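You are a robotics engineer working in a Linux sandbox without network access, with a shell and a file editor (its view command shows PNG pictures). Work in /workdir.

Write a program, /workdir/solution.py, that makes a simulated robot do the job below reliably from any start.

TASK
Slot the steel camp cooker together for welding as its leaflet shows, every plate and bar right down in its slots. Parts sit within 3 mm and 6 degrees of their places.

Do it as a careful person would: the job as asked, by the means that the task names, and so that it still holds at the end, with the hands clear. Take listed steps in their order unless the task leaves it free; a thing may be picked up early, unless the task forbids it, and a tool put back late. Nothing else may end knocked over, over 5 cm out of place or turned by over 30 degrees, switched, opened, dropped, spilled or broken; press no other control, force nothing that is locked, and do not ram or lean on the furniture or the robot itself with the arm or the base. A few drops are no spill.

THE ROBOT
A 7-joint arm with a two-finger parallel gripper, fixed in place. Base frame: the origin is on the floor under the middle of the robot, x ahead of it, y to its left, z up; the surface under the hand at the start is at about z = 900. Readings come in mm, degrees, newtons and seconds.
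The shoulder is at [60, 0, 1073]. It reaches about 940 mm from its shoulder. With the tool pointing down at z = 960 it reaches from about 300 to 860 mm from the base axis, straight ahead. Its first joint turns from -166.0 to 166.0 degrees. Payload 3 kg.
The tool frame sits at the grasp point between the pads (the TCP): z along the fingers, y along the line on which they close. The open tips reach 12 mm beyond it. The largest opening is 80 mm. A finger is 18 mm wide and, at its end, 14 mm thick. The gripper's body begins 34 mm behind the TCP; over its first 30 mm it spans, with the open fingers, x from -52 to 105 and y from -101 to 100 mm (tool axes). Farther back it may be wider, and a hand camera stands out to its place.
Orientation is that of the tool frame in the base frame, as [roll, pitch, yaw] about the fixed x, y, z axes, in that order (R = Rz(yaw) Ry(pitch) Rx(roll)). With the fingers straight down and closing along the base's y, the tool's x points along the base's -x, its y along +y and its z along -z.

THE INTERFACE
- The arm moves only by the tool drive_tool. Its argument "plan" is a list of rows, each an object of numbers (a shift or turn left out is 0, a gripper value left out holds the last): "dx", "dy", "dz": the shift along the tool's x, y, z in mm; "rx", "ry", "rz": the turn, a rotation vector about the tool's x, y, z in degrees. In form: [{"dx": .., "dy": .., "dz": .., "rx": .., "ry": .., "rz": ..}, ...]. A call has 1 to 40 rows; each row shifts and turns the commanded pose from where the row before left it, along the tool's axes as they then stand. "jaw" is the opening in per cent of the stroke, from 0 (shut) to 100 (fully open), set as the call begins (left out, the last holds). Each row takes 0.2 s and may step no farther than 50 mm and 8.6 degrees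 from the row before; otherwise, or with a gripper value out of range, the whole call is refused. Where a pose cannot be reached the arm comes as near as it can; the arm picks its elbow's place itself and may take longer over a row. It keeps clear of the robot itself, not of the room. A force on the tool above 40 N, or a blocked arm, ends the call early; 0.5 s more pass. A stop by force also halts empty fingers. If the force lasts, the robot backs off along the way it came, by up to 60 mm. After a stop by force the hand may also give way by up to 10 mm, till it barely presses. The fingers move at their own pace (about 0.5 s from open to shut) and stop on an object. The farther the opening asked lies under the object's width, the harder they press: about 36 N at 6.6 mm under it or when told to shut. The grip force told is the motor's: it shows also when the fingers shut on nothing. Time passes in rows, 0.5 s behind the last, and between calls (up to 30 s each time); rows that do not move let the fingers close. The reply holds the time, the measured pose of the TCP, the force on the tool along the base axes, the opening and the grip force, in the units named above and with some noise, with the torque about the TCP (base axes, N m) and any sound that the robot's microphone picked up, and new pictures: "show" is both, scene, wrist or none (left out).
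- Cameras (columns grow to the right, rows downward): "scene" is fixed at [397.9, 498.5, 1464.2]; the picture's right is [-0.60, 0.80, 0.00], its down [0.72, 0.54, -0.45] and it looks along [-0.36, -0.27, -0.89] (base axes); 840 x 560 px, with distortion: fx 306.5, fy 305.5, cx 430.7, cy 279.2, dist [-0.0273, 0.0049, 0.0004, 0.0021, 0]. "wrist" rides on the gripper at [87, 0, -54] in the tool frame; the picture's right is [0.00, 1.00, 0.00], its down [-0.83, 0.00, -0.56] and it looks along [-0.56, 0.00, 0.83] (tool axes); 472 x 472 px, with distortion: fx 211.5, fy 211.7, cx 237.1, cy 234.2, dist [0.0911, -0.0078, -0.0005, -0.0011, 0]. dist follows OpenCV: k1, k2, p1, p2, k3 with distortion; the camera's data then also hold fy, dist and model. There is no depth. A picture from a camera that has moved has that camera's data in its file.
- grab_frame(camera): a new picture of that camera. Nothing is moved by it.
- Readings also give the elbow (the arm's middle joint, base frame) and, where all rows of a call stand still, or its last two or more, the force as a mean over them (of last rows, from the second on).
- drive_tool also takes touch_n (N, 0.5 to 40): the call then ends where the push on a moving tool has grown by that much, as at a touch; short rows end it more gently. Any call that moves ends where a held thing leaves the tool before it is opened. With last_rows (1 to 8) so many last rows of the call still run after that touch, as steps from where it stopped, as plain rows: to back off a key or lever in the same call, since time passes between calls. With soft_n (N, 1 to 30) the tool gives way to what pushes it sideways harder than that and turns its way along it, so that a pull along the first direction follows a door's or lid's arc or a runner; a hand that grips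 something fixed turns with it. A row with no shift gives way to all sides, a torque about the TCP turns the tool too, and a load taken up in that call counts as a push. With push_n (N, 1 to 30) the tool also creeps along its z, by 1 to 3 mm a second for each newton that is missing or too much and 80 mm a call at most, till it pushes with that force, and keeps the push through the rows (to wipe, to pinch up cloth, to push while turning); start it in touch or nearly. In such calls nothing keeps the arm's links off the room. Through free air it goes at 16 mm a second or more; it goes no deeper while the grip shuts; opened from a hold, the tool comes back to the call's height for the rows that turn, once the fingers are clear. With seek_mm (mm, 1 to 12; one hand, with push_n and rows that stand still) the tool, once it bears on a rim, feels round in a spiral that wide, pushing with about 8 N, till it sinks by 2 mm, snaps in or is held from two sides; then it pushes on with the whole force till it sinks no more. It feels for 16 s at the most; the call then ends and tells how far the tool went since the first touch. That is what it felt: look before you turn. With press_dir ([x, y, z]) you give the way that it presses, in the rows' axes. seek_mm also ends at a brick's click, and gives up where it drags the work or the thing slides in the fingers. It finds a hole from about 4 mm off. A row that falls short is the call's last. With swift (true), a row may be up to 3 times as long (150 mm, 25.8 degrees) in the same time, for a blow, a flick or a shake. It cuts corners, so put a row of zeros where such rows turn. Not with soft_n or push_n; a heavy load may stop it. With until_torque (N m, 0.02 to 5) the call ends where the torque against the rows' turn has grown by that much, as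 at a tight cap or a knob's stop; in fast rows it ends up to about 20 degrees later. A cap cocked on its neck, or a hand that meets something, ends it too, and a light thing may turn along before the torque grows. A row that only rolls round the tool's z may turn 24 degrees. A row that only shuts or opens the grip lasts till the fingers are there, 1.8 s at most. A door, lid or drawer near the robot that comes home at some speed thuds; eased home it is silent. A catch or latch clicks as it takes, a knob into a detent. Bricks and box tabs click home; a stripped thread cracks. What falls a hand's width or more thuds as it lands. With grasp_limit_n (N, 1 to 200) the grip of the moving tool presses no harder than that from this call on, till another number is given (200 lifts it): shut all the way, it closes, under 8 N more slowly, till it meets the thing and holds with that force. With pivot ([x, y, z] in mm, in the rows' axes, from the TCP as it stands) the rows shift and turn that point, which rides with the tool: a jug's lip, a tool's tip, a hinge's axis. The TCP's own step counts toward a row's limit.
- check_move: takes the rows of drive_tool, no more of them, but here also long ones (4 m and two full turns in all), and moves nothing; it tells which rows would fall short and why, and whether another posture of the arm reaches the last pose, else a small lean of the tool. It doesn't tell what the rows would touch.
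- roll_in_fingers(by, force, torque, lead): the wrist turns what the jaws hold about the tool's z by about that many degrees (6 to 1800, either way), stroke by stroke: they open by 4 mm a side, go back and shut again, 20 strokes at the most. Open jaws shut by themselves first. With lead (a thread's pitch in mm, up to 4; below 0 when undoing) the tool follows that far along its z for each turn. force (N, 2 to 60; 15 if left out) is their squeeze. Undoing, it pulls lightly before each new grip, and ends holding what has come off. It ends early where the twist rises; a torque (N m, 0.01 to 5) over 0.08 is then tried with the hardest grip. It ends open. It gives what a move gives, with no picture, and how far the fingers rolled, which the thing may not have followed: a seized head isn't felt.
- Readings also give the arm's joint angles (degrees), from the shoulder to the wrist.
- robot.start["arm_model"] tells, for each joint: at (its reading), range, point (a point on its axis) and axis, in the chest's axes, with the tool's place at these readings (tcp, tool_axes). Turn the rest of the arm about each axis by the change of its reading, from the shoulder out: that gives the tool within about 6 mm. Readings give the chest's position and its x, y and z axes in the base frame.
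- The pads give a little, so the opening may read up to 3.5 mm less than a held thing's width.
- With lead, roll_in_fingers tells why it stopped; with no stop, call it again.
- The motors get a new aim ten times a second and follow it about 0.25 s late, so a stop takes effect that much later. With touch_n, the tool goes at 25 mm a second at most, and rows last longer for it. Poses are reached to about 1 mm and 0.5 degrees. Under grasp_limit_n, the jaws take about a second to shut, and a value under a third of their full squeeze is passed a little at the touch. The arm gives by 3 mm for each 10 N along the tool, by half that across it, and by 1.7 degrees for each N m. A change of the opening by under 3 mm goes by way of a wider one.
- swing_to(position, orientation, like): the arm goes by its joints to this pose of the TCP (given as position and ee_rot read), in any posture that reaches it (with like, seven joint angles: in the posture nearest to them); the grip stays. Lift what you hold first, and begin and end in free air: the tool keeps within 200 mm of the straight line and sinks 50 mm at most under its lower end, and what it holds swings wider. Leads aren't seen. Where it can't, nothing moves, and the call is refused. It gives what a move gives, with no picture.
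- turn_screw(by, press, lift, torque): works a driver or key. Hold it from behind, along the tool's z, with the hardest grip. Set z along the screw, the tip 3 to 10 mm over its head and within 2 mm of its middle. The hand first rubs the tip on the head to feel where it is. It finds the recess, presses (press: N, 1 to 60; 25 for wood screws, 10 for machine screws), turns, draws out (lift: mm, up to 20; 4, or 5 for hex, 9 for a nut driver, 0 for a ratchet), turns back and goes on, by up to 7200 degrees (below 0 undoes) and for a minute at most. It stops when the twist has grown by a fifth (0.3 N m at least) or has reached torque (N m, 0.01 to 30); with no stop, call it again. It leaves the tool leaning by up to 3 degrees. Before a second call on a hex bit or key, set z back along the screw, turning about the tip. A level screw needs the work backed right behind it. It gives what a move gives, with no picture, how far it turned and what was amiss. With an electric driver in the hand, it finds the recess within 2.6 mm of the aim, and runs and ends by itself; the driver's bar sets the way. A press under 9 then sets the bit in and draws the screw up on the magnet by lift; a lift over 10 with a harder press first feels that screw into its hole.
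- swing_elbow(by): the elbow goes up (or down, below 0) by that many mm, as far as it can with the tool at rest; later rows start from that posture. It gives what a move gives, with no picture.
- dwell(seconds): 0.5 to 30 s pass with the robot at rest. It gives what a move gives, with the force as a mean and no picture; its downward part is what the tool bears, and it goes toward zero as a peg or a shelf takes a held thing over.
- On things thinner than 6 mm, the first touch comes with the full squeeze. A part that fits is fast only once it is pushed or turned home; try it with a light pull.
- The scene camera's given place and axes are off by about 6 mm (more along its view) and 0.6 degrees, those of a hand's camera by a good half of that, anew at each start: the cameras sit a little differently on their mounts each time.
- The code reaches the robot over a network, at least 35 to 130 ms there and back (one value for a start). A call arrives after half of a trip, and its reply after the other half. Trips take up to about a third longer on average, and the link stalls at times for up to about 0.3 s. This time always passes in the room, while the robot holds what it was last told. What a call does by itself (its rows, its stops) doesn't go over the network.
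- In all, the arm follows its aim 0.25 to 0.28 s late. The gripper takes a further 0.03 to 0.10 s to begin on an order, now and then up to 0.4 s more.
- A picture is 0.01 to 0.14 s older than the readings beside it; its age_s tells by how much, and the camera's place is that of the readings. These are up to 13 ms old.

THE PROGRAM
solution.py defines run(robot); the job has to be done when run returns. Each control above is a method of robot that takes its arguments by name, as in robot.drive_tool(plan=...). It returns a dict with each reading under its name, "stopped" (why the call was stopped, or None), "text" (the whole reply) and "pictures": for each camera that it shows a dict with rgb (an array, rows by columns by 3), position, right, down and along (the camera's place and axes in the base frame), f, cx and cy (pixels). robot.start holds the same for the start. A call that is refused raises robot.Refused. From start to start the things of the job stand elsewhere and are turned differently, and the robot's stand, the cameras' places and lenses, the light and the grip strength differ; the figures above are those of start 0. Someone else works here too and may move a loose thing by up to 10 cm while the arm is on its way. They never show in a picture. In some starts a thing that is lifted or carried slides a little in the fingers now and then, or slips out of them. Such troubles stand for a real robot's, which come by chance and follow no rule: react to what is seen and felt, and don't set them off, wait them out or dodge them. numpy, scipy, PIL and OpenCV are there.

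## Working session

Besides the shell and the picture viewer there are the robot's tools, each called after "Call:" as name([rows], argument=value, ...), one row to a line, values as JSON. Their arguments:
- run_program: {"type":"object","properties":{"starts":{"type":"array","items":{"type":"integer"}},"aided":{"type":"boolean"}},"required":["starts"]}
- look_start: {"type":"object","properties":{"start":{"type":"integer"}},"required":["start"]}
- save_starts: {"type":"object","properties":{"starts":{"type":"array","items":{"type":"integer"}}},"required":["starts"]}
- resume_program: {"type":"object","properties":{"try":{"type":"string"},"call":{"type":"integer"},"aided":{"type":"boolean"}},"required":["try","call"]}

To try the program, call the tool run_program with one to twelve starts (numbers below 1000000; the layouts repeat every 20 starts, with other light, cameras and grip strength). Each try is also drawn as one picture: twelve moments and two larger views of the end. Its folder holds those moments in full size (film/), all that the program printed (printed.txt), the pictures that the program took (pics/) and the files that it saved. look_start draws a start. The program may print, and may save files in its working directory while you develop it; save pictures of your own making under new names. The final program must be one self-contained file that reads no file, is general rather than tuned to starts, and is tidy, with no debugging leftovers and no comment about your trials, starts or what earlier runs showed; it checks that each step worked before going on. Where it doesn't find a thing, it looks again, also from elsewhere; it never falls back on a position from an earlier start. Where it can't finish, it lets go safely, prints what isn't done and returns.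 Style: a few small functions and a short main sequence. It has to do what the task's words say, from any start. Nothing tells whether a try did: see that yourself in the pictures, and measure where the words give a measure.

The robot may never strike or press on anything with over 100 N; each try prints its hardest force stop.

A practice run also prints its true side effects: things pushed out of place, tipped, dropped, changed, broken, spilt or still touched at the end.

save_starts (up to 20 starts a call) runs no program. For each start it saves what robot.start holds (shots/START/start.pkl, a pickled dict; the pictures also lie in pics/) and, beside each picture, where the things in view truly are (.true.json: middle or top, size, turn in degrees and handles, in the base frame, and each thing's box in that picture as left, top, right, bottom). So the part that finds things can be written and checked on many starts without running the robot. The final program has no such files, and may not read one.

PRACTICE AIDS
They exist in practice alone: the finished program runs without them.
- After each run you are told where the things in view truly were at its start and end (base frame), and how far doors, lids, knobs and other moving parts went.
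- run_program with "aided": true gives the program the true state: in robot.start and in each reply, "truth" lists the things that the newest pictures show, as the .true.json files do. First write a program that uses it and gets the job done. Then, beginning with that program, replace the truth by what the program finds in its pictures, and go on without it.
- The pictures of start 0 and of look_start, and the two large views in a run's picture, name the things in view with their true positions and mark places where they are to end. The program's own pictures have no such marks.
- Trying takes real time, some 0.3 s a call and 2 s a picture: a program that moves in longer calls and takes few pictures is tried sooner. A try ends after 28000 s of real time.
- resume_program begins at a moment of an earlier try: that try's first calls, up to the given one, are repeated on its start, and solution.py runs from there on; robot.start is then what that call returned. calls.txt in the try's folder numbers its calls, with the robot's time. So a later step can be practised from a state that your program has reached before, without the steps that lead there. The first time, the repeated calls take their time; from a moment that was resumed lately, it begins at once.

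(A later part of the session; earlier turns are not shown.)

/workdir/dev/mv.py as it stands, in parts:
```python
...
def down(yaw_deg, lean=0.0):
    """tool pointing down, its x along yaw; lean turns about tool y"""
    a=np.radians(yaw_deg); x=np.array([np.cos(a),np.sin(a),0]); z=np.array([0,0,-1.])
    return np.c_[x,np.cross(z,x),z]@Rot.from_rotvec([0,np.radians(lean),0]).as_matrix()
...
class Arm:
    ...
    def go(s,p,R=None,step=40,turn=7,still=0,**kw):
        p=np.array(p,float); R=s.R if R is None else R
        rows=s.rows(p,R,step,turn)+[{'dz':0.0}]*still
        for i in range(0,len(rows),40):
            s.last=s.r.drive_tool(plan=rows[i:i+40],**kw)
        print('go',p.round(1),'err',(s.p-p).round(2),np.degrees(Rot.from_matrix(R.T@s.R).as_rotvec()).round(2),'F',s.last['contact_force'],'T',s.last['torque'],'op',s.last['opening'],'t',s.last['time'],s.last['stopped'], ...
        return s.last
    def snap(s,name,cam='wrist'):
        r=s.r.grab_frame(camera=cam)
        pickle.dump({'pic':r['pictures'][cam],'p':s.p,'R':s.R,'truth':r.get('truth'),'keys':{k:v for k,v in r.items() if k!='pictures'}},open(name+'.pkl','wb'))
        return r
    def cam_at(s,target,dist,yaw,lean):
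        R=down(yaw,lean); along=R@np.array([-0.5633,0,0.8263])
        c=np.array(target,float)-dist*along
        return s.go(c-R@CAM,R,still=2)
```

View /workdir/pics/leafA.png

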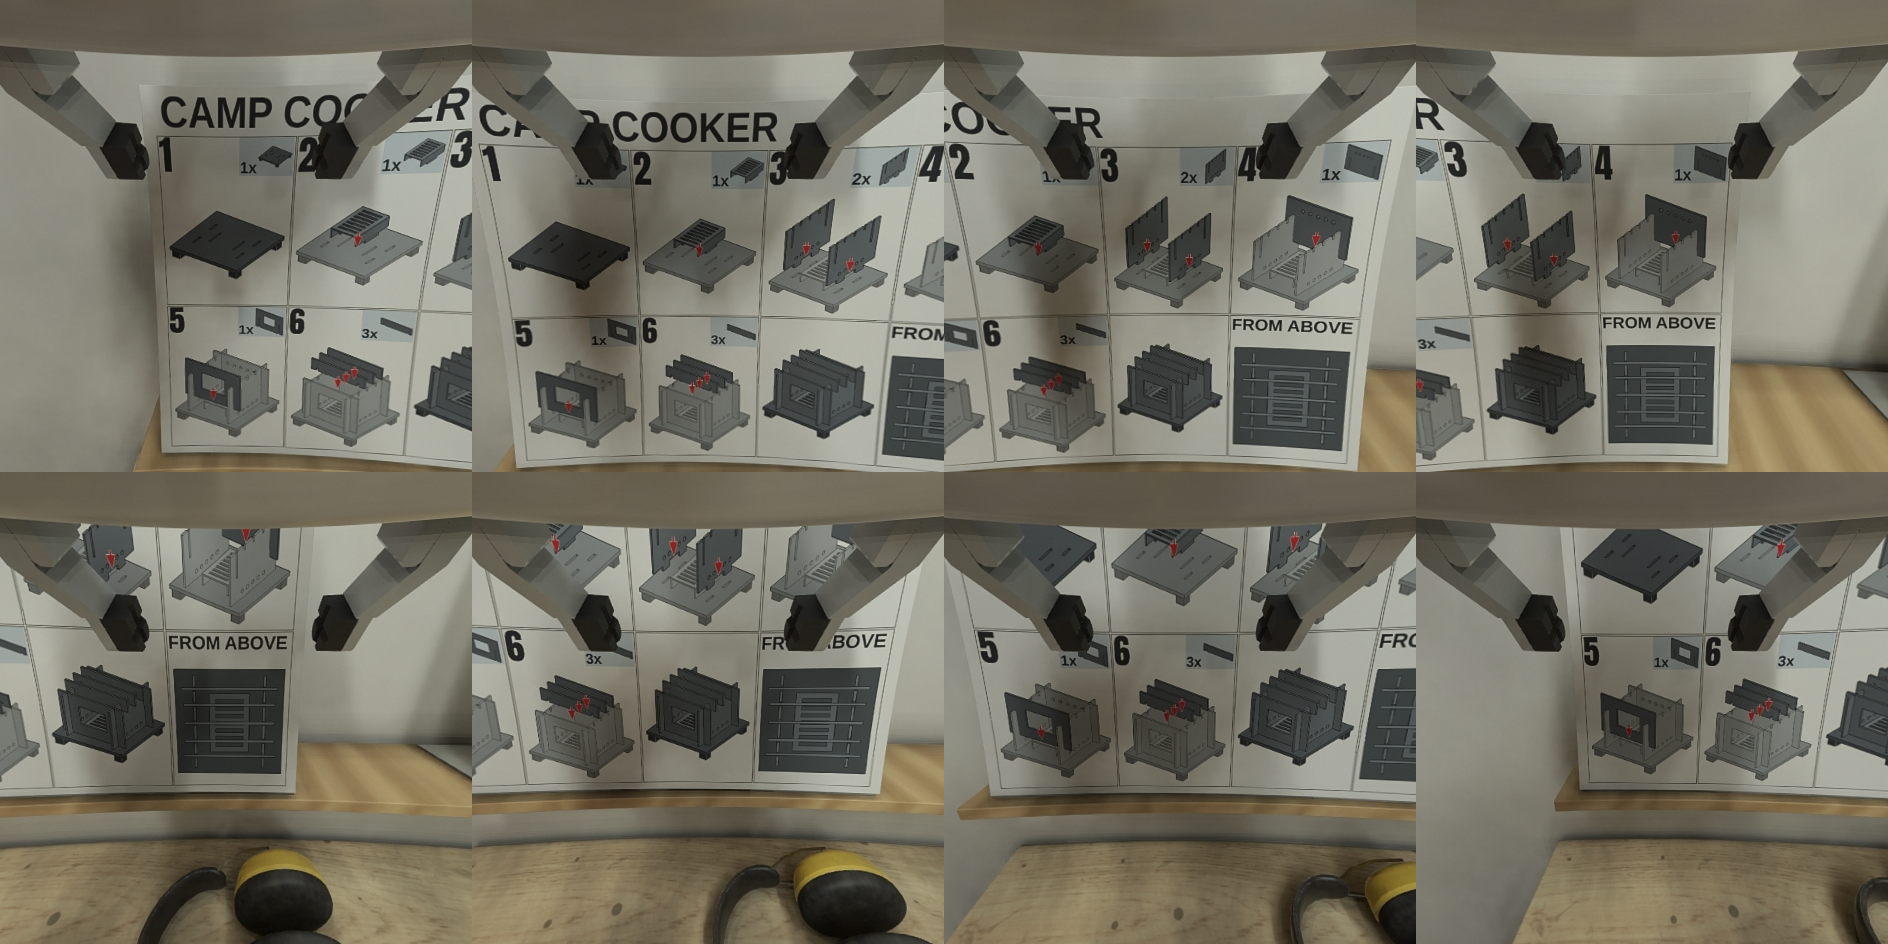

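View /workdir/runs/002_start0/film.png

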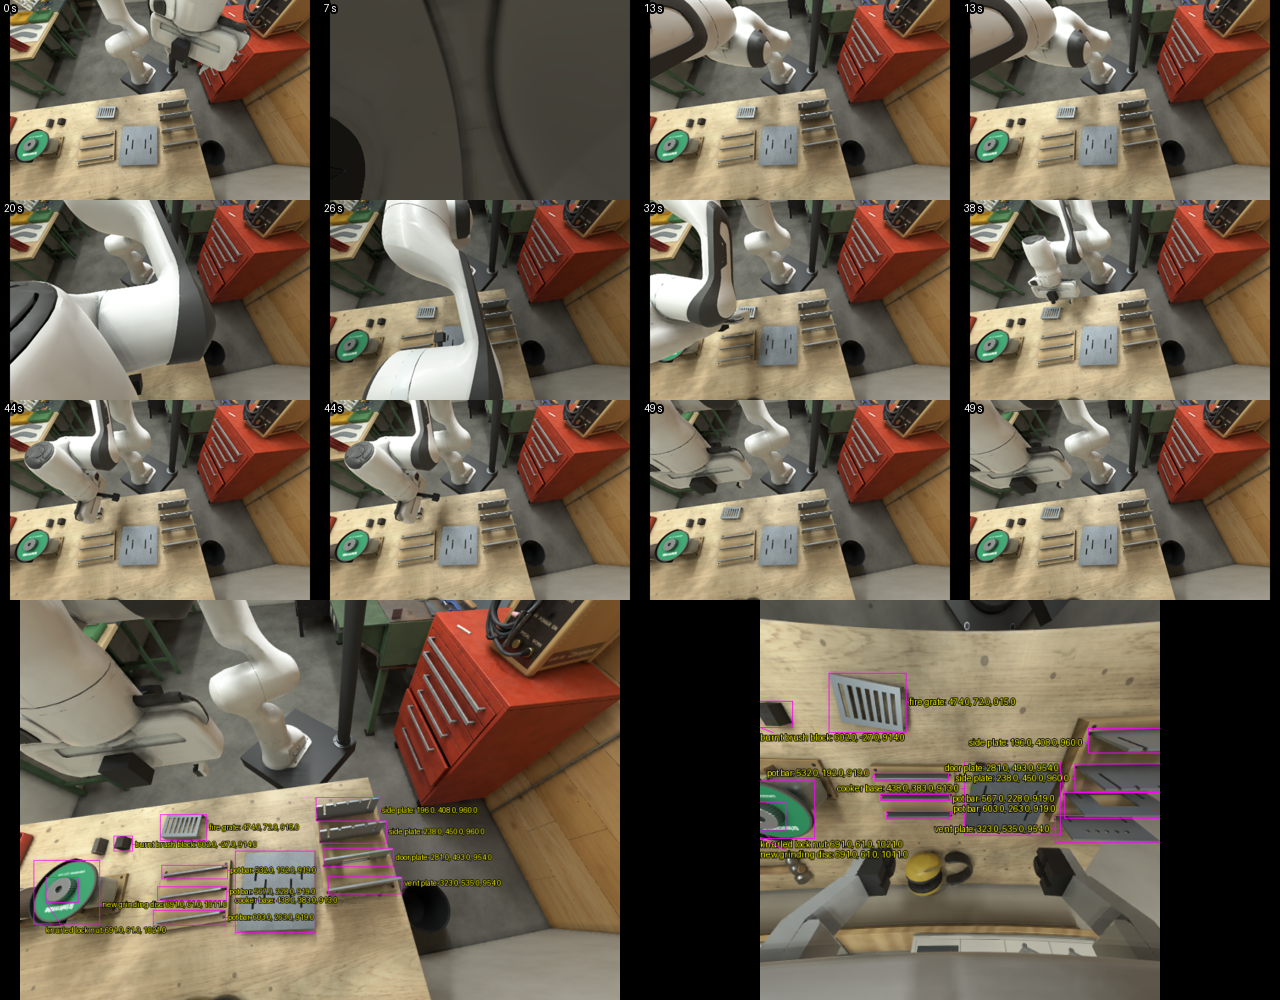

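```bash
cd /workdir/runs/002_start0; python3 -c "
import pickle,numpy as np,cv2
L=lambda n:pickle.load(open(n+'.pkl','rb'))['pic']['rgb'][::-1,::-1,::-1]
def Z(n,x,y,w=150,f=3.2): 
    im=cv2.resize(L(n)[y:y+w,x:x+w],None,fx=f,fy=f,interpolation=cv2.INTER_CUBIC); return np.clip(im*1.6,0,255).astype('uint8')
cv2.imwrite('/workdir/pics/leafC.png',np.vstack([np.hstack([Z('leaf00',285,160),Z('leaf01',285,170),Z('leaf02',280,170)]),np.hstack([Z('leaf12',35,180),Z('leaf12',160,180),Z('leaf11',280,175)])]))
cv2.imwrite('/workdir/pics/parts.png',np.vstack([np.hstack([L(n) for n in r]) for r in (('base0','base1','base2'),('grate0','grate1','grate2'),('grate3','grate4','grate5'))]))
"
```

```text
(no output)
```

View /workdir/pics/leafC.png

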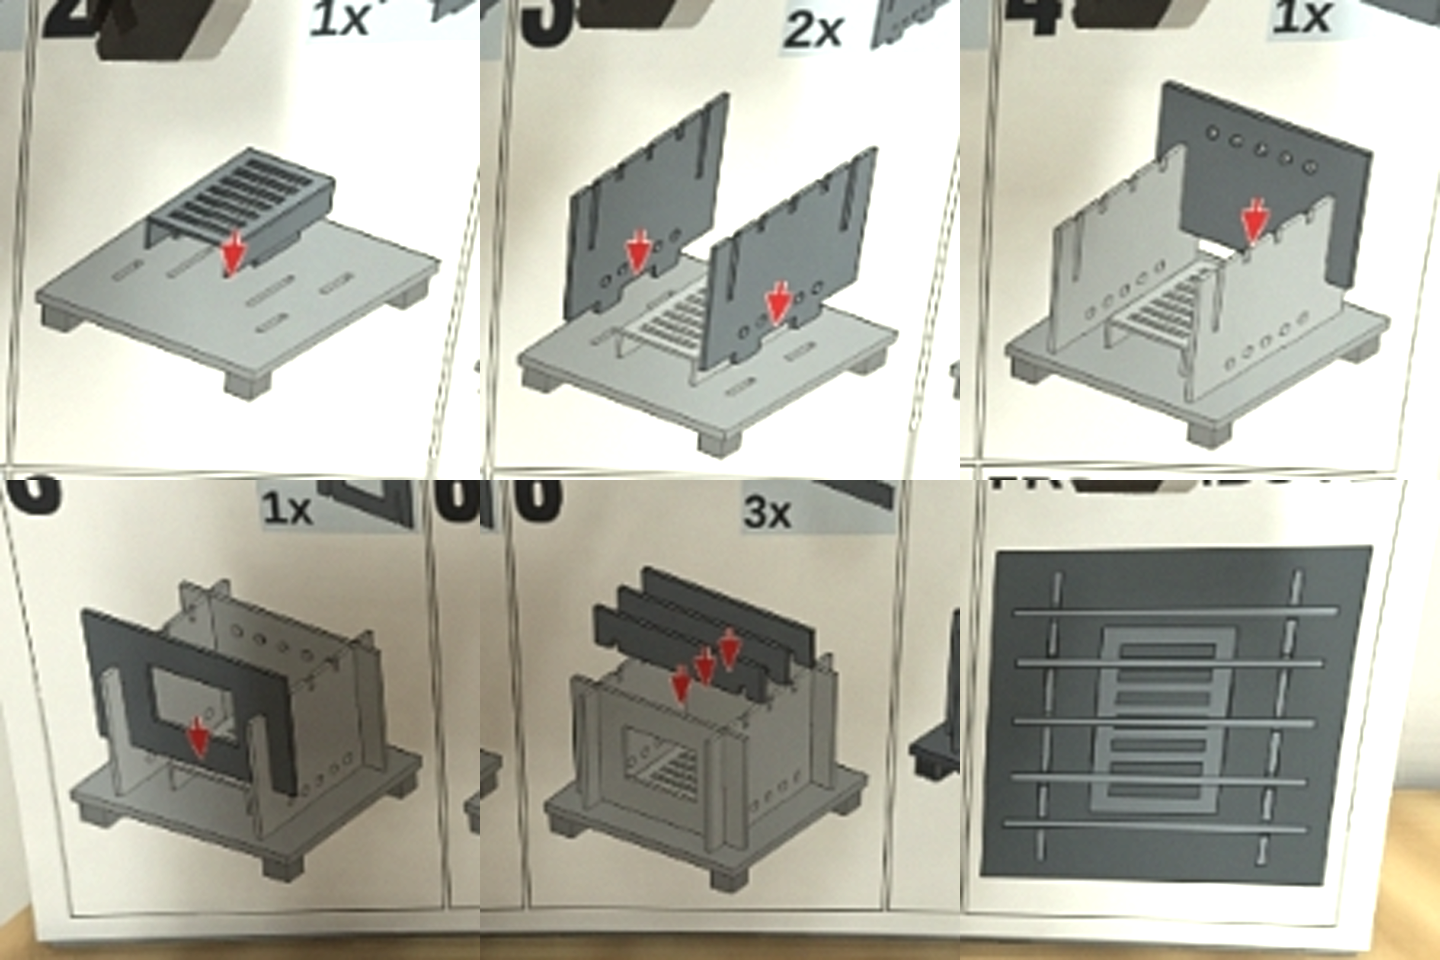

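View /workdir/pics/parts.png

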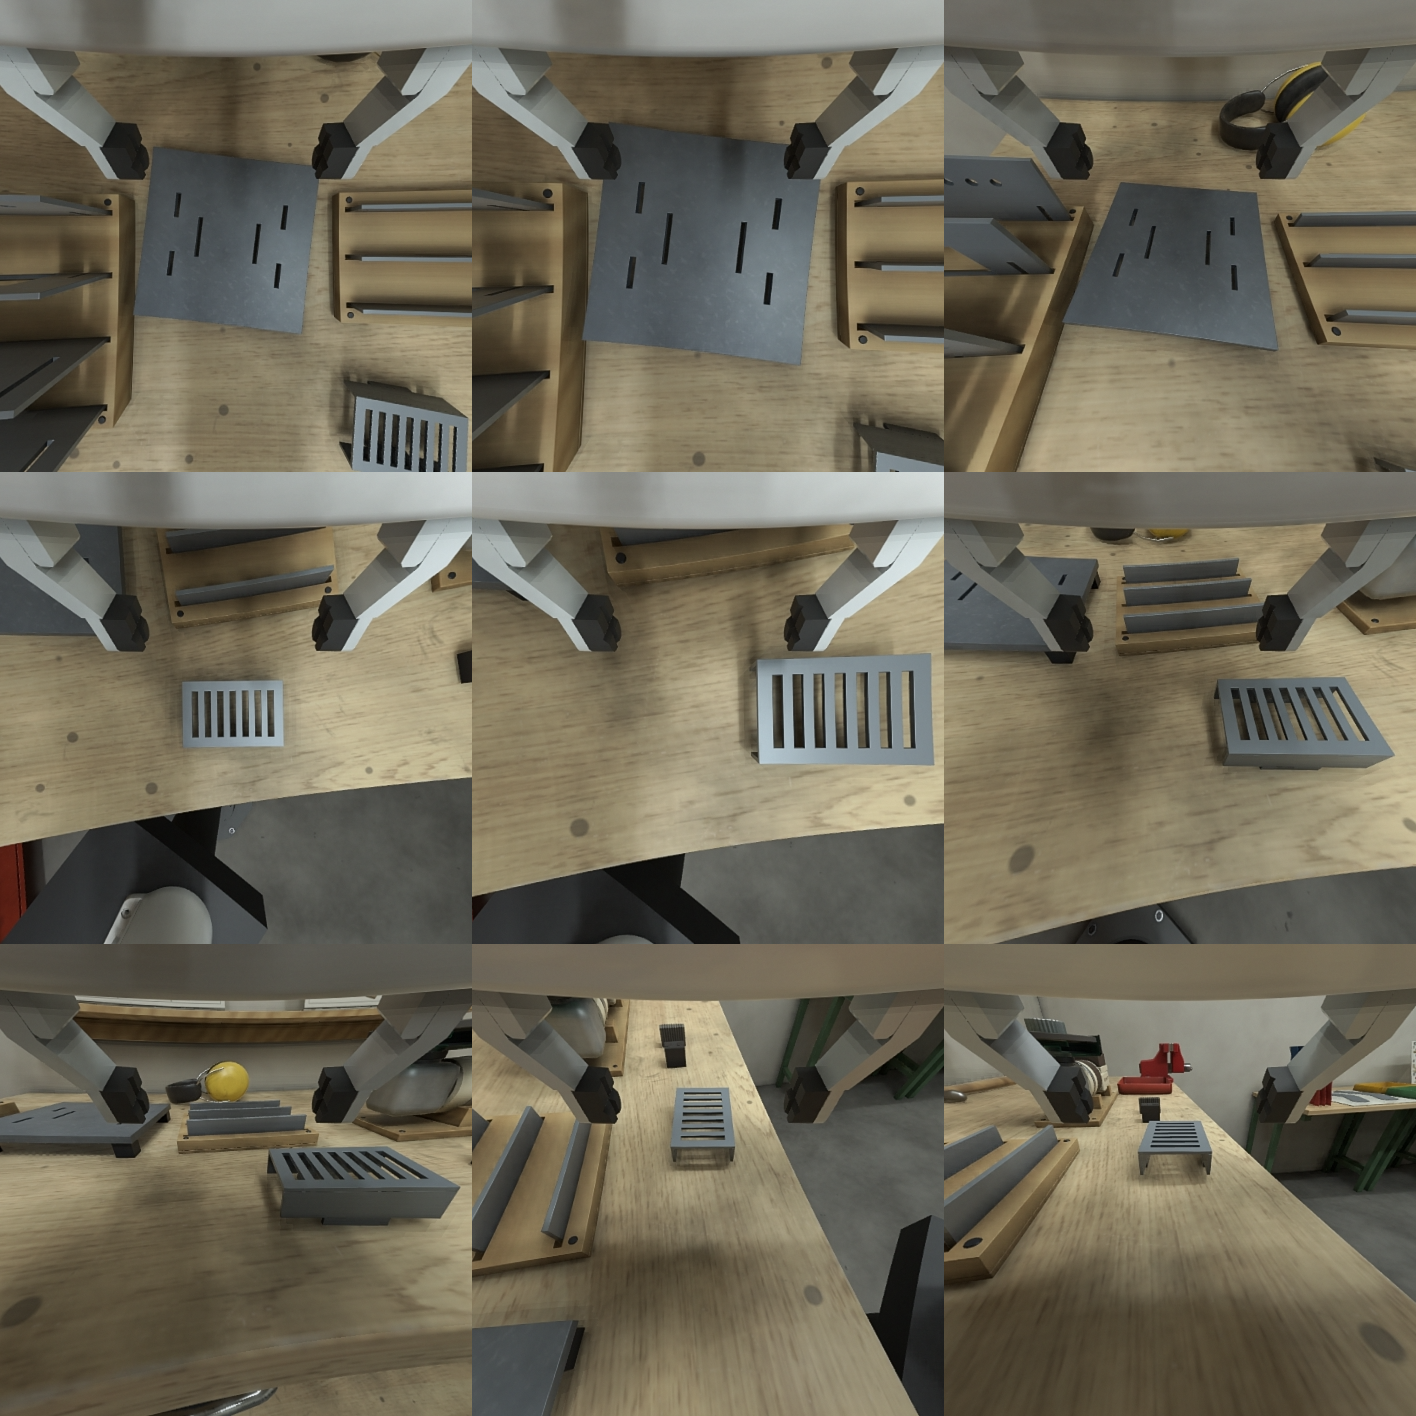

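```bash
cd /workdir; cat > dev/vis.py <<'EOF'
import numpy as np, cv2, pickle
def proj(pic,P):
    d=np.asarray(P,float)-pic['position']
    z=d@pic['along']; x=d@pic['right']/z; y=d@pic['down']/z
    k1,k2,p1,p2,k3=pic['dist']; r2=x*x+y*y; k=1+r2*(k1+r2*(k2+r2*k3))
    u=pic['f']*(x*k+2*p1*x*y+p2*(r2+2*x*x))+pic['cx']; v=pic['fy']*(y*k+p1*(r2+2*y*y)+2*p2*x*y)+pic['cy']
    bad=(z<=0)|(r2>4)
    return np.stack([np.where(bad,-1e3,u),np.where(bad,-1e3,v)],-1)
def rect(pic,o,a,b,ra,rb,s=5,grid=10,gain=1.0):
    A=np.arange(ra[0],ra[1],1/s);B=np.arange(rb[1],rb[0],-1/s)
    P=np.array(o,float)+A[None,:,None]*np.array(a)+B[:,None,None]*np.array(b)
    uv=proj(pic,P).astype(np.float32)
    im=cv2.remap(pic['rgb'],uv[...,0],uv[...,1],cv2.INTER_CUBIC)[...,::-1].copy()
    im=np.clip(im*gain,0,255).astype(np.uint8)
    if grid:
        for x in range(int(np.ceil(ra[0]/grid))*grid,int(ra[1]),grid):
            X=int(round((x-ra[0])*s)); cv2.putText(im,str(x),(X-10,12),0,.35,(0,255,255))
            for y in range(int(np.ceil(rb[0]/grid))*grid,int(rb[1]),grid):
                Y=int(round((rb[1]-y)*s)); cv2.circle(im,(X,Y),1,(0,0,255),-1); cv2.putText(im,str(y),(0,Y+4),0,.35,(0,255,255))
    return im
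def ax(d): return np.array([np.cos(np.radians(d)),np.sin(np.radians(d)),0])
def L(n): return pickle.load(open(n+'.pkl','rb'))
EOF
python3 -c "
import sys; sys.path.insert(0,'dev')
from vis import *
D='runs/002_start0/'
a=rect(L(D+'base1')['pic'],[438,383,926],ax(128),ax(218),(-95,95),(-95,95),gain=1.5)
b=rect(L(D+'grate1')['pic'],[474,72,930],ax(-142),ax(-52),(-60,60),(-60,60),s=950/120)
cv2.imwrite('pics/r1.png',np.hstack([a,b[:950]]))
"
cat dev/mv.py > solution.py; cat >> solution.py <<'EOF'
def run(robot):
    a=Arm(robot)
    a.go([200,400,1200],down(225))
    S=np.array([196,408,965.])
    a.cam_at(S,200,225,0); a.snap('side0')
    a.cam_at(S,170,225,-10); a.snap('side1')
    a.go([250,450,1200],down(225))
    a.cam_at([281,493,990],150,225,10); a.snap('door0')
    a.cam_at([323,535,990],150,225,10); a.snap('vent0')
    a.cam_at([260,470,990],200,225,34); a.snap('rack0')
    a.go([300,450,1200],down(225))
    a.cam_at([532,192,919],150,225,0); a.snap('bar0')
    a.cam_at([567,228,919],170,225,34); a.snap('bar1')
    a.go([532,192,1050],down(135)); a.snap('bar2')
    a.go([532,192,980],down(135),jaw=30); a.snap('bar3')
    a.go([532,192,980],down(135),jaw=30)
    a.go([532,192,932],down(135),step=10); a.snap('bar4')
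    a.last=robot.drive_tool(plan=[{'dz':0}],jaw=0); print(a.last['text']); a.snap('bar5')
    a.last=robot.drive_tool(plan=[{'dz':-10}]*8+[{'dz':0}]*5); print(a.last['text']); a.snap('bar6')
    a.go([400,350,1200],down(135))
    a.go([330,430,1300],down(135)@Rot.from_rotvec([np.radians(-55),0,0]).as_matrix(),still=2); a.snap('barS','scene')
    a.go([330,430,1300],down(135)@Rot.from_rotvec([np.radians(55),0,0]).as_matrix(),still=2); a.snap('barS2','scene')
    a.go([400,350,1200],down(135))
    a.go([532,192,980],down(135))
    a.go([532,192,980],down(135))
    a.go([532,192,932],down(135),step=5,touch_n=5);print(a.last['text'])
    a.last=robot.drive_tool(plan=[{'dz':0}],jaw=30)
    a.go([532,192,1100],down(135))
    a.go([196,408,1100],down(135),jaw=40); a.snap('side2')
    a.go([196,408,1050],down(135)); a.snap('side3')
    a.go([196,408,1000],down(135),step=10); a.snap('side4')
    a.last=robot.drive_tool(plan=[{'dz':0}],jaw=0); print(a.last['text']); a.snap('side5')
    a.last=robot.drive_tool(plan=[{'dz':-10}]*15+[{'dz':0}]*5); print(a.last['text']); a.snap('side6')
    a.go([300,400,1300],down(135)@Rot.from_rotvec([np.radians(-55),0,0]).as_matrix(),still=2); a.snap('sideS','scene')
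    a.go([300,400,1300],down(135)@Rot.from_rotvec([np.radians(55),0,0]).as_matrix(),still=2); a.snap('sideS2','scene')
    a.go([300,400,1250],down(135)); a.snap('side7')
EOF
```

```text
(no output)
```

View /workdir/pics/r1.png

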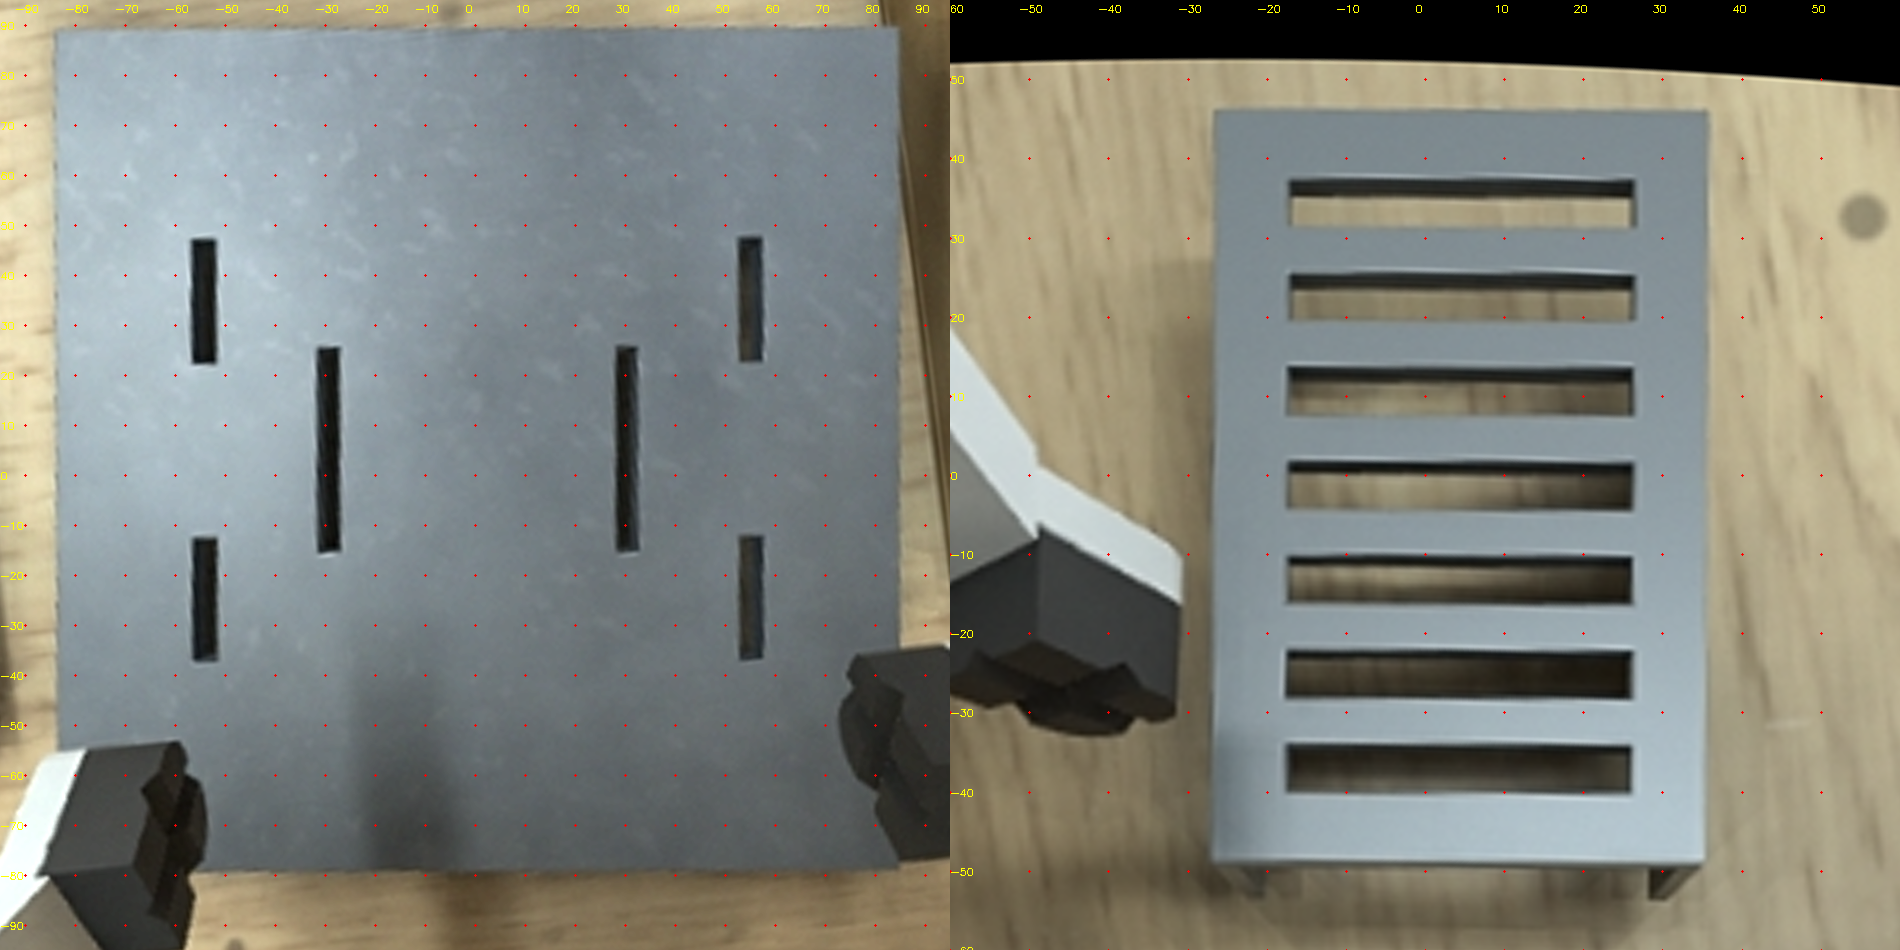

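Call:
run_program(starts=[0], aided=true)

```text
start 0: the program ran to its end; ended at 73 s after 55 calls; force stops 0; side effects: cs side0 is still touched; picture: runs/003_start0/film.png
truly, at the start (base frame, mm): cooker base middle [438.0, 383.0, 913.0], turned 128.0 degrees; fire grate middle [424.0, 135.0, 915.0], turned -143.0 degrees; side plate middle [196.0, 408.0, 960.0], turned -45.0 degrees; side plate middle [238.0, 450.0, 960.0], turned -45.0 degrees; door plate middle [281.0, 493.0, 954.0], turned -45.0 degrees; vent plate middle [323.0, 535.0, 954.0], turned -45.0 degrees; pot bar middle [532.0, 192.0, 919.0], turned -45.0 degrees; pot bar middle [567.0, 228.0, 919.0], turned -45.0 degrees; pot bar middle [603.0, 263.0, 919.0], turned -45.0 degrees
truly, at the end (base frame, mm): cooker base middle [438.0, 383.0, 913.0], turned 128.0 degrees; fire grate middle [424.0, 135.0, 915.0], turned -143.0 degrees; side plate middle [299.0, 399.0, 1210.0], turned -45.0 degrees; side plate middle [238.0, 450.0, 960.0], turned -45.0 degrees; door plate middle [281.0, 493.0, 954.0], turned -45.0 degrees; vent plate middle [323.0, 535.0, 954.0], turned -45.0 degrees; pot bar middle [533.0, 191.0, 919.0], turned -45.0 degrees; pot bar middle [567.0, 228.0, 919.0], turned -45.0 degrees; pot bar middle [603.0, 263.0, 919.0], turned -45.0 degrees; cooker leaflet middle [665.0, 606.0, 1220.0], turned -46.0 degrees
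 3.8
finger_force: 35.8
joint angles: [35.7, 4.1, -13.5, 134.1, 1.6, 41.7, 66.2]
elbow: [153.5, 42.5, 1383.3]
joints allow a turn about the tool's z of: [50.0, -270.0]
chest position: [-0.0, -0.0, 1073.0]
chest axes: [[1.0, 0.0, 0.0], [0.0, 1.0, 0.0], [0.0, 0.0, 1.0]]
stopped in row 9: the force on the tool changed by as much as was asked; the commanded pose now lies on the row's line, as far along as the tool got
go [ 532.  192. 1100.] err [1.1 0.3 1.5] [ 0.  -0.  -0.2] F [0.0, -0.3, -0.9] T [0.01, 0.0, 0.01] op 23.7 t 51.3 None [34.7, -7.8, -12.1, 122.7, -1.8, 64.8, 68.3]
go [ 196.  408. 1100.] err [-2.5 -1.  -1.4] [-0.  -0.1 -0.2] F [0.8, 0.1, -0.5] T [-0.01, 0.02, -0.01] op 31.6 t 54.3 None [53.9, -23.0, 16.4, 137.5, 6.9, 64.9, 110.9]
go [ 196.  408. 1050.] err [ 0.3 -0.7 -0.9] [-0.  -0.   0.3] F [0.1, -1.4, -0.4] T [0.03, -0.01, -0.01] op 31.6 t 55.5 None [53.1, -19.8, 17.6, 142.2, 7.0, 57.0, 111.2]
go [ 196.  408. 1000.] err [1.5 2.9 0.6] [ 0.1 -0.  -0.2] F [0.0, 0.0, 0.0] T [-0.01, 0.02, -0.02] op 31.6 t 57.2 None [52.5, -14.9, 19.0, 145.4, 6.4, 49.0, 111.5]
time: 58.4
position: [196.4, 409.7, 1000.9]
ee_rot: [-179.4, 0.0, 135.0]
contact_force: [-3.7, -3.5, 1.3]
mean force: [-2.49, -2.51, 1.12]
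torque: [-0.23, 0.21, -0.06]
opening: 4.2
finger_force: 36.1
joint angles: [52.5, -14.9, 18.9, 145.3, 6.6, 49.7, 111.5]
elbow: [34.6, 10.2, 1398.3]
joints allow a turn about the tool's z of: [10.0, -330.0]
chest position: [-0.1, -0.1, 1073.0]
chest axes: [[1.0, 0.0, 0.0001], [0.0, 1.0, 0.0001], [-0.0001, -0.0001, 1.0]]
time: 63.2
position: [199.7, 409.8, 1151.4]
ee_rot: [-179.9, 0.0, 135.2]
contact_force: [-0.4, -0.5, -5.0]
mean force: [-0.02, -0.21, -4.32]
torque: [0.0, 0.04, 0.01]
opening: 4.2
finger_force: 35.6
joint angles: [53.1, -23.6, 15.6, 130.2, 6.5, 72.8, 110.4]
elbow: [10.0, -31.9, 1395.3]
joints allow a turn about the tool's z of: [10.0, -360.0]
chest position: [-0.0, 0.1, 1073.0]
chest axes: [[1.0, 0.0, 0.0], [0.0, 1.0, -0.0001], [0.0, 0.0001, 1.0]]
go [ 300.  400. 1300.] err [-1.4 -0.3 -1. ] [ 0.2  -0.11  0.2 ] F [0.9, -0.2, -4.3] T [-0.11, 0.1, 0.04] op 4.2 t 66.0 None [38.5, -43.5, 19.2, 145.1, 3.3, 22.7, 102.2]
go [ 300.  400. 1300.] err [0.1 0.5 0. ] [-0.5   0.08  0.06] F [0.8, -0.4, -4.3] T [0.08, -0.09, -0.03] op 4.2 t 70.4 None [42.5, 31.5, 19.0, 44.2, 14.5, 157.7, 119.5]
go [ 300.  400. 1250.] err [-1.3  0.1  0.6] [ 0.6 -0.3  0.2] F [-0.2, 0.1, -4.0] T [-0.01, -0.01, -0.03] op 4.2 t 72.8 None [40.9, -16.8, 15.3, 109.5, 4.2, 87.3, 100.6]
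```

```bash
cd /workdir/runs/003_start0; grep -v -e chest -e elbow -e 'joint' printed.txt | cut -c1-170 | head -60; python3 -c "
import pickle,numpy as np,cv2
L=lambda n:pickle.load(open(n+'.pkl','rb'))['pic']['rgb'][::-1,::-1,::-1]
cv2.imwrite('/workdir/pics/parts.png',np.vstack([np.hstack([L(n) for n in r]) for r in (('side0','side1','door0','vent0'),('bar0','bar2','bar4','bar6'),('side2','side3','side4','side7'))]))
cv2.imwrite('/workdir/pics/parts2.png',np.vstack([np.hstack([L(n)[::-1,::-1] for n in r]) for r in (('barS','barS2'),('sideS','sideS2'))]))
"
```

```text
go [ 200.  400. 1200.] err [0.6 0.6 0.3] [ 0.   0.1 -0.4] F [0.4, -0.2, -1.2] T [0.01, -0.01, 0.02] op 80.2 t 2.0 None [80.7, -24.7, -8.3, 124.7, -3.4, 79.9, 28.5]
go [ 177.9  389.9 1076.3] err [-0.36 -0.06  0.44] [ 0.1 -0.3  0.4] F [0.5, -0.6, -0.1] T [0.0, 0.01, -0.02] op 80.2 t 3.9 None [81.3, -25.1, -7.4, 143.4, -3.8, 61.4, 31.8
go [ 179.3  391.3 1048.6] err [ 0.72  1.52 -0.54] [0.03 0.2  0.2 ] F [0.1, -0.1, 0.0] T [0.0, 0.01, 0.04] op 80.2 t 5.5 None [79.0, -26.8, -4.5, 151.7, -9.5, 46.9, 36.0]
go [ 250.  450. 1200.] err [-1.1 -1.1 -1.8] [-0.2  0.2 -0.3] F [0.4, 0.4, -1.2] T [-0.03, 0.02, -0.04] op 80.2 t 7.2 None [77.1, -13.7, -8.9, 114.8, -1.9, 78.8, 23.5]
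go [ 291.3  503.3 1058.4] err [ 2.47 -4.03  1.65] [ 0.02 -0.2  -0.1 ] F [0.4, 0.3, 0.1] T [0.0, 0.01, -0.03] op 80.2 t 9.1 None [73.5, 6.6, -10.0, 110.2, 4.5, 72.6, 16.7]
go [ 333.3  545.3 1058.4] err [-1.23  1.77 -2.45] [-0.05 -0.1   0.3 ] F [0.3, -0.6, 1.1] T [0.0, -0.01, 0.02] op 80.2 t 10.7 None [75.5, 17.8, -14.7, 95.9, 7.5, 76.5, 14.
go [ 289.   499.  1096.6] err [0.15 1.25 1.91] [0.24 0.1  0.08] F [0.2, 0.1, -0.6] T [-0.01, 0.03, 0.0] op 80.2 t 12.7 None [71.9, 22.4, -13.0, 82.7, 12.9, 108.7, 14.0]
go [ 300.  450. 1200.] err [ 0.7 -0.9  0.7] [-0.2 -0.   0.1] F [0.1, 0.3, -0.7] T [0.06, -0.05, -0.03] op 80.2 t 14.5 None [74.2, -9.8, -11.5, 110.3, -1.8, 79.2, 18.4]
go [533.8 193.8 988.9] err [-1.37  5.13  0.56] [ 0.2 -0.1  0. ] F [0.2, 0.2, 0.3] T [-0.02, -0.03, -0.05] op 80.2 t 17.8 None [58.3, -0.1, -35.4, 131.7, -0.2, 48.2, -22.0
go [596.1 257.1 995.6] err [-0.26 -3.66  1.11] [-0.23  0.   -0.25] F [-0.5, 0.1, -0.9] T [0.03, -0.02, -0.04] op 80.2 t 20.0 None [52.8, 37.8, -33.1, 79.6, 6.1, 99.5, -26
go [ 532.  192. 1050.] err [ 2.   0.2 -1.2] [-0.1 -0.3  0.2] F [0.3, 0.8, -0.2] T [0.0, -0.02, -0.01] op 80.2 t 23.6 None [69.0, -7.0, -45.9, 127.6, -6.2, 57.2, 71.9]
go [532. 192. 980.] err [ 0.2  0.3 -1. ] [ 0.1 -0.1 -0.3] F [-0.6, 0.4, -0.4] T [-0.02, 0.02, -0.01] op 24.2 t 24.7 None [68.2, 0.8, -46.0, 132.6, 0.6, 47.0, 66.5]
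go [532. 192. 980.] err [-0.8  0.1 -0.3] [-0.   0.4  0.2] F [0.5, 0.5, 0.5] T [-0.02, 0.01, -0.02] op 24.2 t 25.7 None [68.1, 0.5, -46.0, 132.6, 0.9, 47.2, 66.6]
go [532. 192. 932.] err [0.9 0.9 1.1] [ 0.1 -0.1  0.1] F [-0.5, -0.2, -0.4] T [0.01, -0.02, 0.01] op 24.2 t 27.4 None [71.1, 8.2, -48.7, 134.2, 9.2, 40.8, 60.7]
time: 28.6
position: [532.7, 192.6, 933.3]
ee_rot: [-179.8, 0.1, 135.1]
contact_force: [-0.3, -1.7, 0.4]
mean force: [-0.74, -0.7, -0.07]
torque: [0.01, 0.04, -0.08]
opening: 3.8
finger_force: 35.3
time: 31.9
position: [532.4, 192.0, 1013.7]
ee_rot: [-179.9, 0.1, 135.2]
contact_force: [-0.4, 0.1, -0.7]
mean force: [0.09, -0.06, -1.41]
torque: [0.0, -0.01, -0.04]
opening: 3.8
finger_force: 35.6
go [ 400.  350. 1200.] err [-0.8 -1.5  0.4] [ 0.2 -0.2 -0.2] F [0.2, 0.3, -1.9] T [0.01, 0.0, 0.04] op 3.8 t 34.1 None [78.4, -15.7, -28.6, 114.4, -7.7, 79.7, 96.9]
go [ 330.  430. 1300.] err [ 0.   0.8 -2.7] [-0.4  -0.16  0.11] F [-0.2, 0.5, -1.2] T [-0.02, 0.04, -0.04] op 3.8 t 36.7 None [49.9, -33.0, 7.0, 139.5, -20.4, 20.0, 118.7
go [ 330.  430. 1300.] err [-0.3 -1.3  0.6] [-14.9    0.3    0.27] F [-0.2, 0.4, -1.3] T [0.01, -0.01, -0.02] op 3.8 t 41.0 None [51.9, 38.6, 4.1, 25.3, 11.6, 155.2, 110.
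go [ 400.  350. 1200.] err [-1.6  3.   1.1] [ 0.1 -0.  -0.4] F [-0.5, 0.7, -1.2] T [-0.01, 0.0, -0.03] op 3.8 t 43.2 None [48.2, -13.1, -1.7, 114.0, -0.4, 79.2, 91.1]
go [532. 192. 980.] err [-1.4 -2.5 -1.5] [-0.2  0.1  0.5] F [-0.5, 0.4, -0.2] T [0.04, -0.05, -0.01] op 3.8 t 45.5 None [36.0, 0.1, -14.1, 133.3, 0.3, 46.4, 67.2]
go [532. 192. 980.] err [ 0.3  0.7 -0.2] [ 0.3  0.1 -0.4] F [-0.1, 0.0, -1.5] T [-0.01, 0.0, 0.02] op 3.8 t 46.3 None [36.1, 0.6, -13.9, 132.3, 0.2, 47.4, 66.7]
go [532. 192. 932.] err [ 1.6  0.7 13.3] [-0.3 -0.   0.2] F [0.4, -0.3, 0.0] T [-0.05, -0.06, -0.02] op 3.8 t 48.8 stopped in row 9: the force on the tool changed by as m
time: 48.8
position: [533.6, 192.7, 945.3]
ee_rot: [179.7, 0.0, 134.8]
contact_force: [0.4, -0.3, 0.0]
torque: [-0.05, -0.06, -0.02]
opening: 3.8
finger_force: 35.8
stopped in row 9: the force on the tool changed by as much as was asked; the commanded pose now lies on the row's line, as far along as the tool got
go [ 532.  192. 1100.] err [1.1 0.3 1.5] [ 0.  -0.  -0.2] F [0.0, -0.3, -0.9] T [0.01, 0.0, 0.01] op 23.7 t 51.3 None [34.7, -7.8, -12.1, 122.7, -1.8, 64.8, 68.3]
go [ 196.  408. 1100.] err [-2.5 -1.  -1.4] [-0.  -0.1 -0.2] F [0.8, 0.1, -0.5] T [-0.01, 0.02, -0.01] op 31.6 t 54.3 None [53.9, -23.0, 16.4, 137.5, 6.9, 64.9, 110.9]
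go [ 196.  408. 1050.] err [ 0.3 -0.7 -0.9] [-0.  -0.   0.3] F [0.1, -1.4, -0.4] T [0.03, -0.01, -0.01] op 31.6 t 55.5 None [53.1, -19.8, 17.6, 142.2, 7.0, 57.0, 111.2]
go [ 196.  408. 1000.] err [1.5 2.9 0.6] [ 0.1 -0.  -0.2] F [0.0, 0.0, 0.0] T [-0.01, 0.02, -0.02] op 31.6 t 57.2 None [52.5, -14.9, 19.0, 145.4, 6.4, 49.0, 111.5]
time: 58.4
position: [196.4, 409.7, 1000.9]
ee_rot: [-179.4, 0.0, 135.0]
contact_force: [-3.7, -3.5, 1.3]
mean force: [-2.49, -2.51, 1.12]
torque: [-0.23, 0.21, -0.06]
opening: 4.2
finger_force: 36.1
time: 63.2
position: [199.7, 409.8, 1151.4]
ee_rot: [-179.9, 0.0, 135.2]
```

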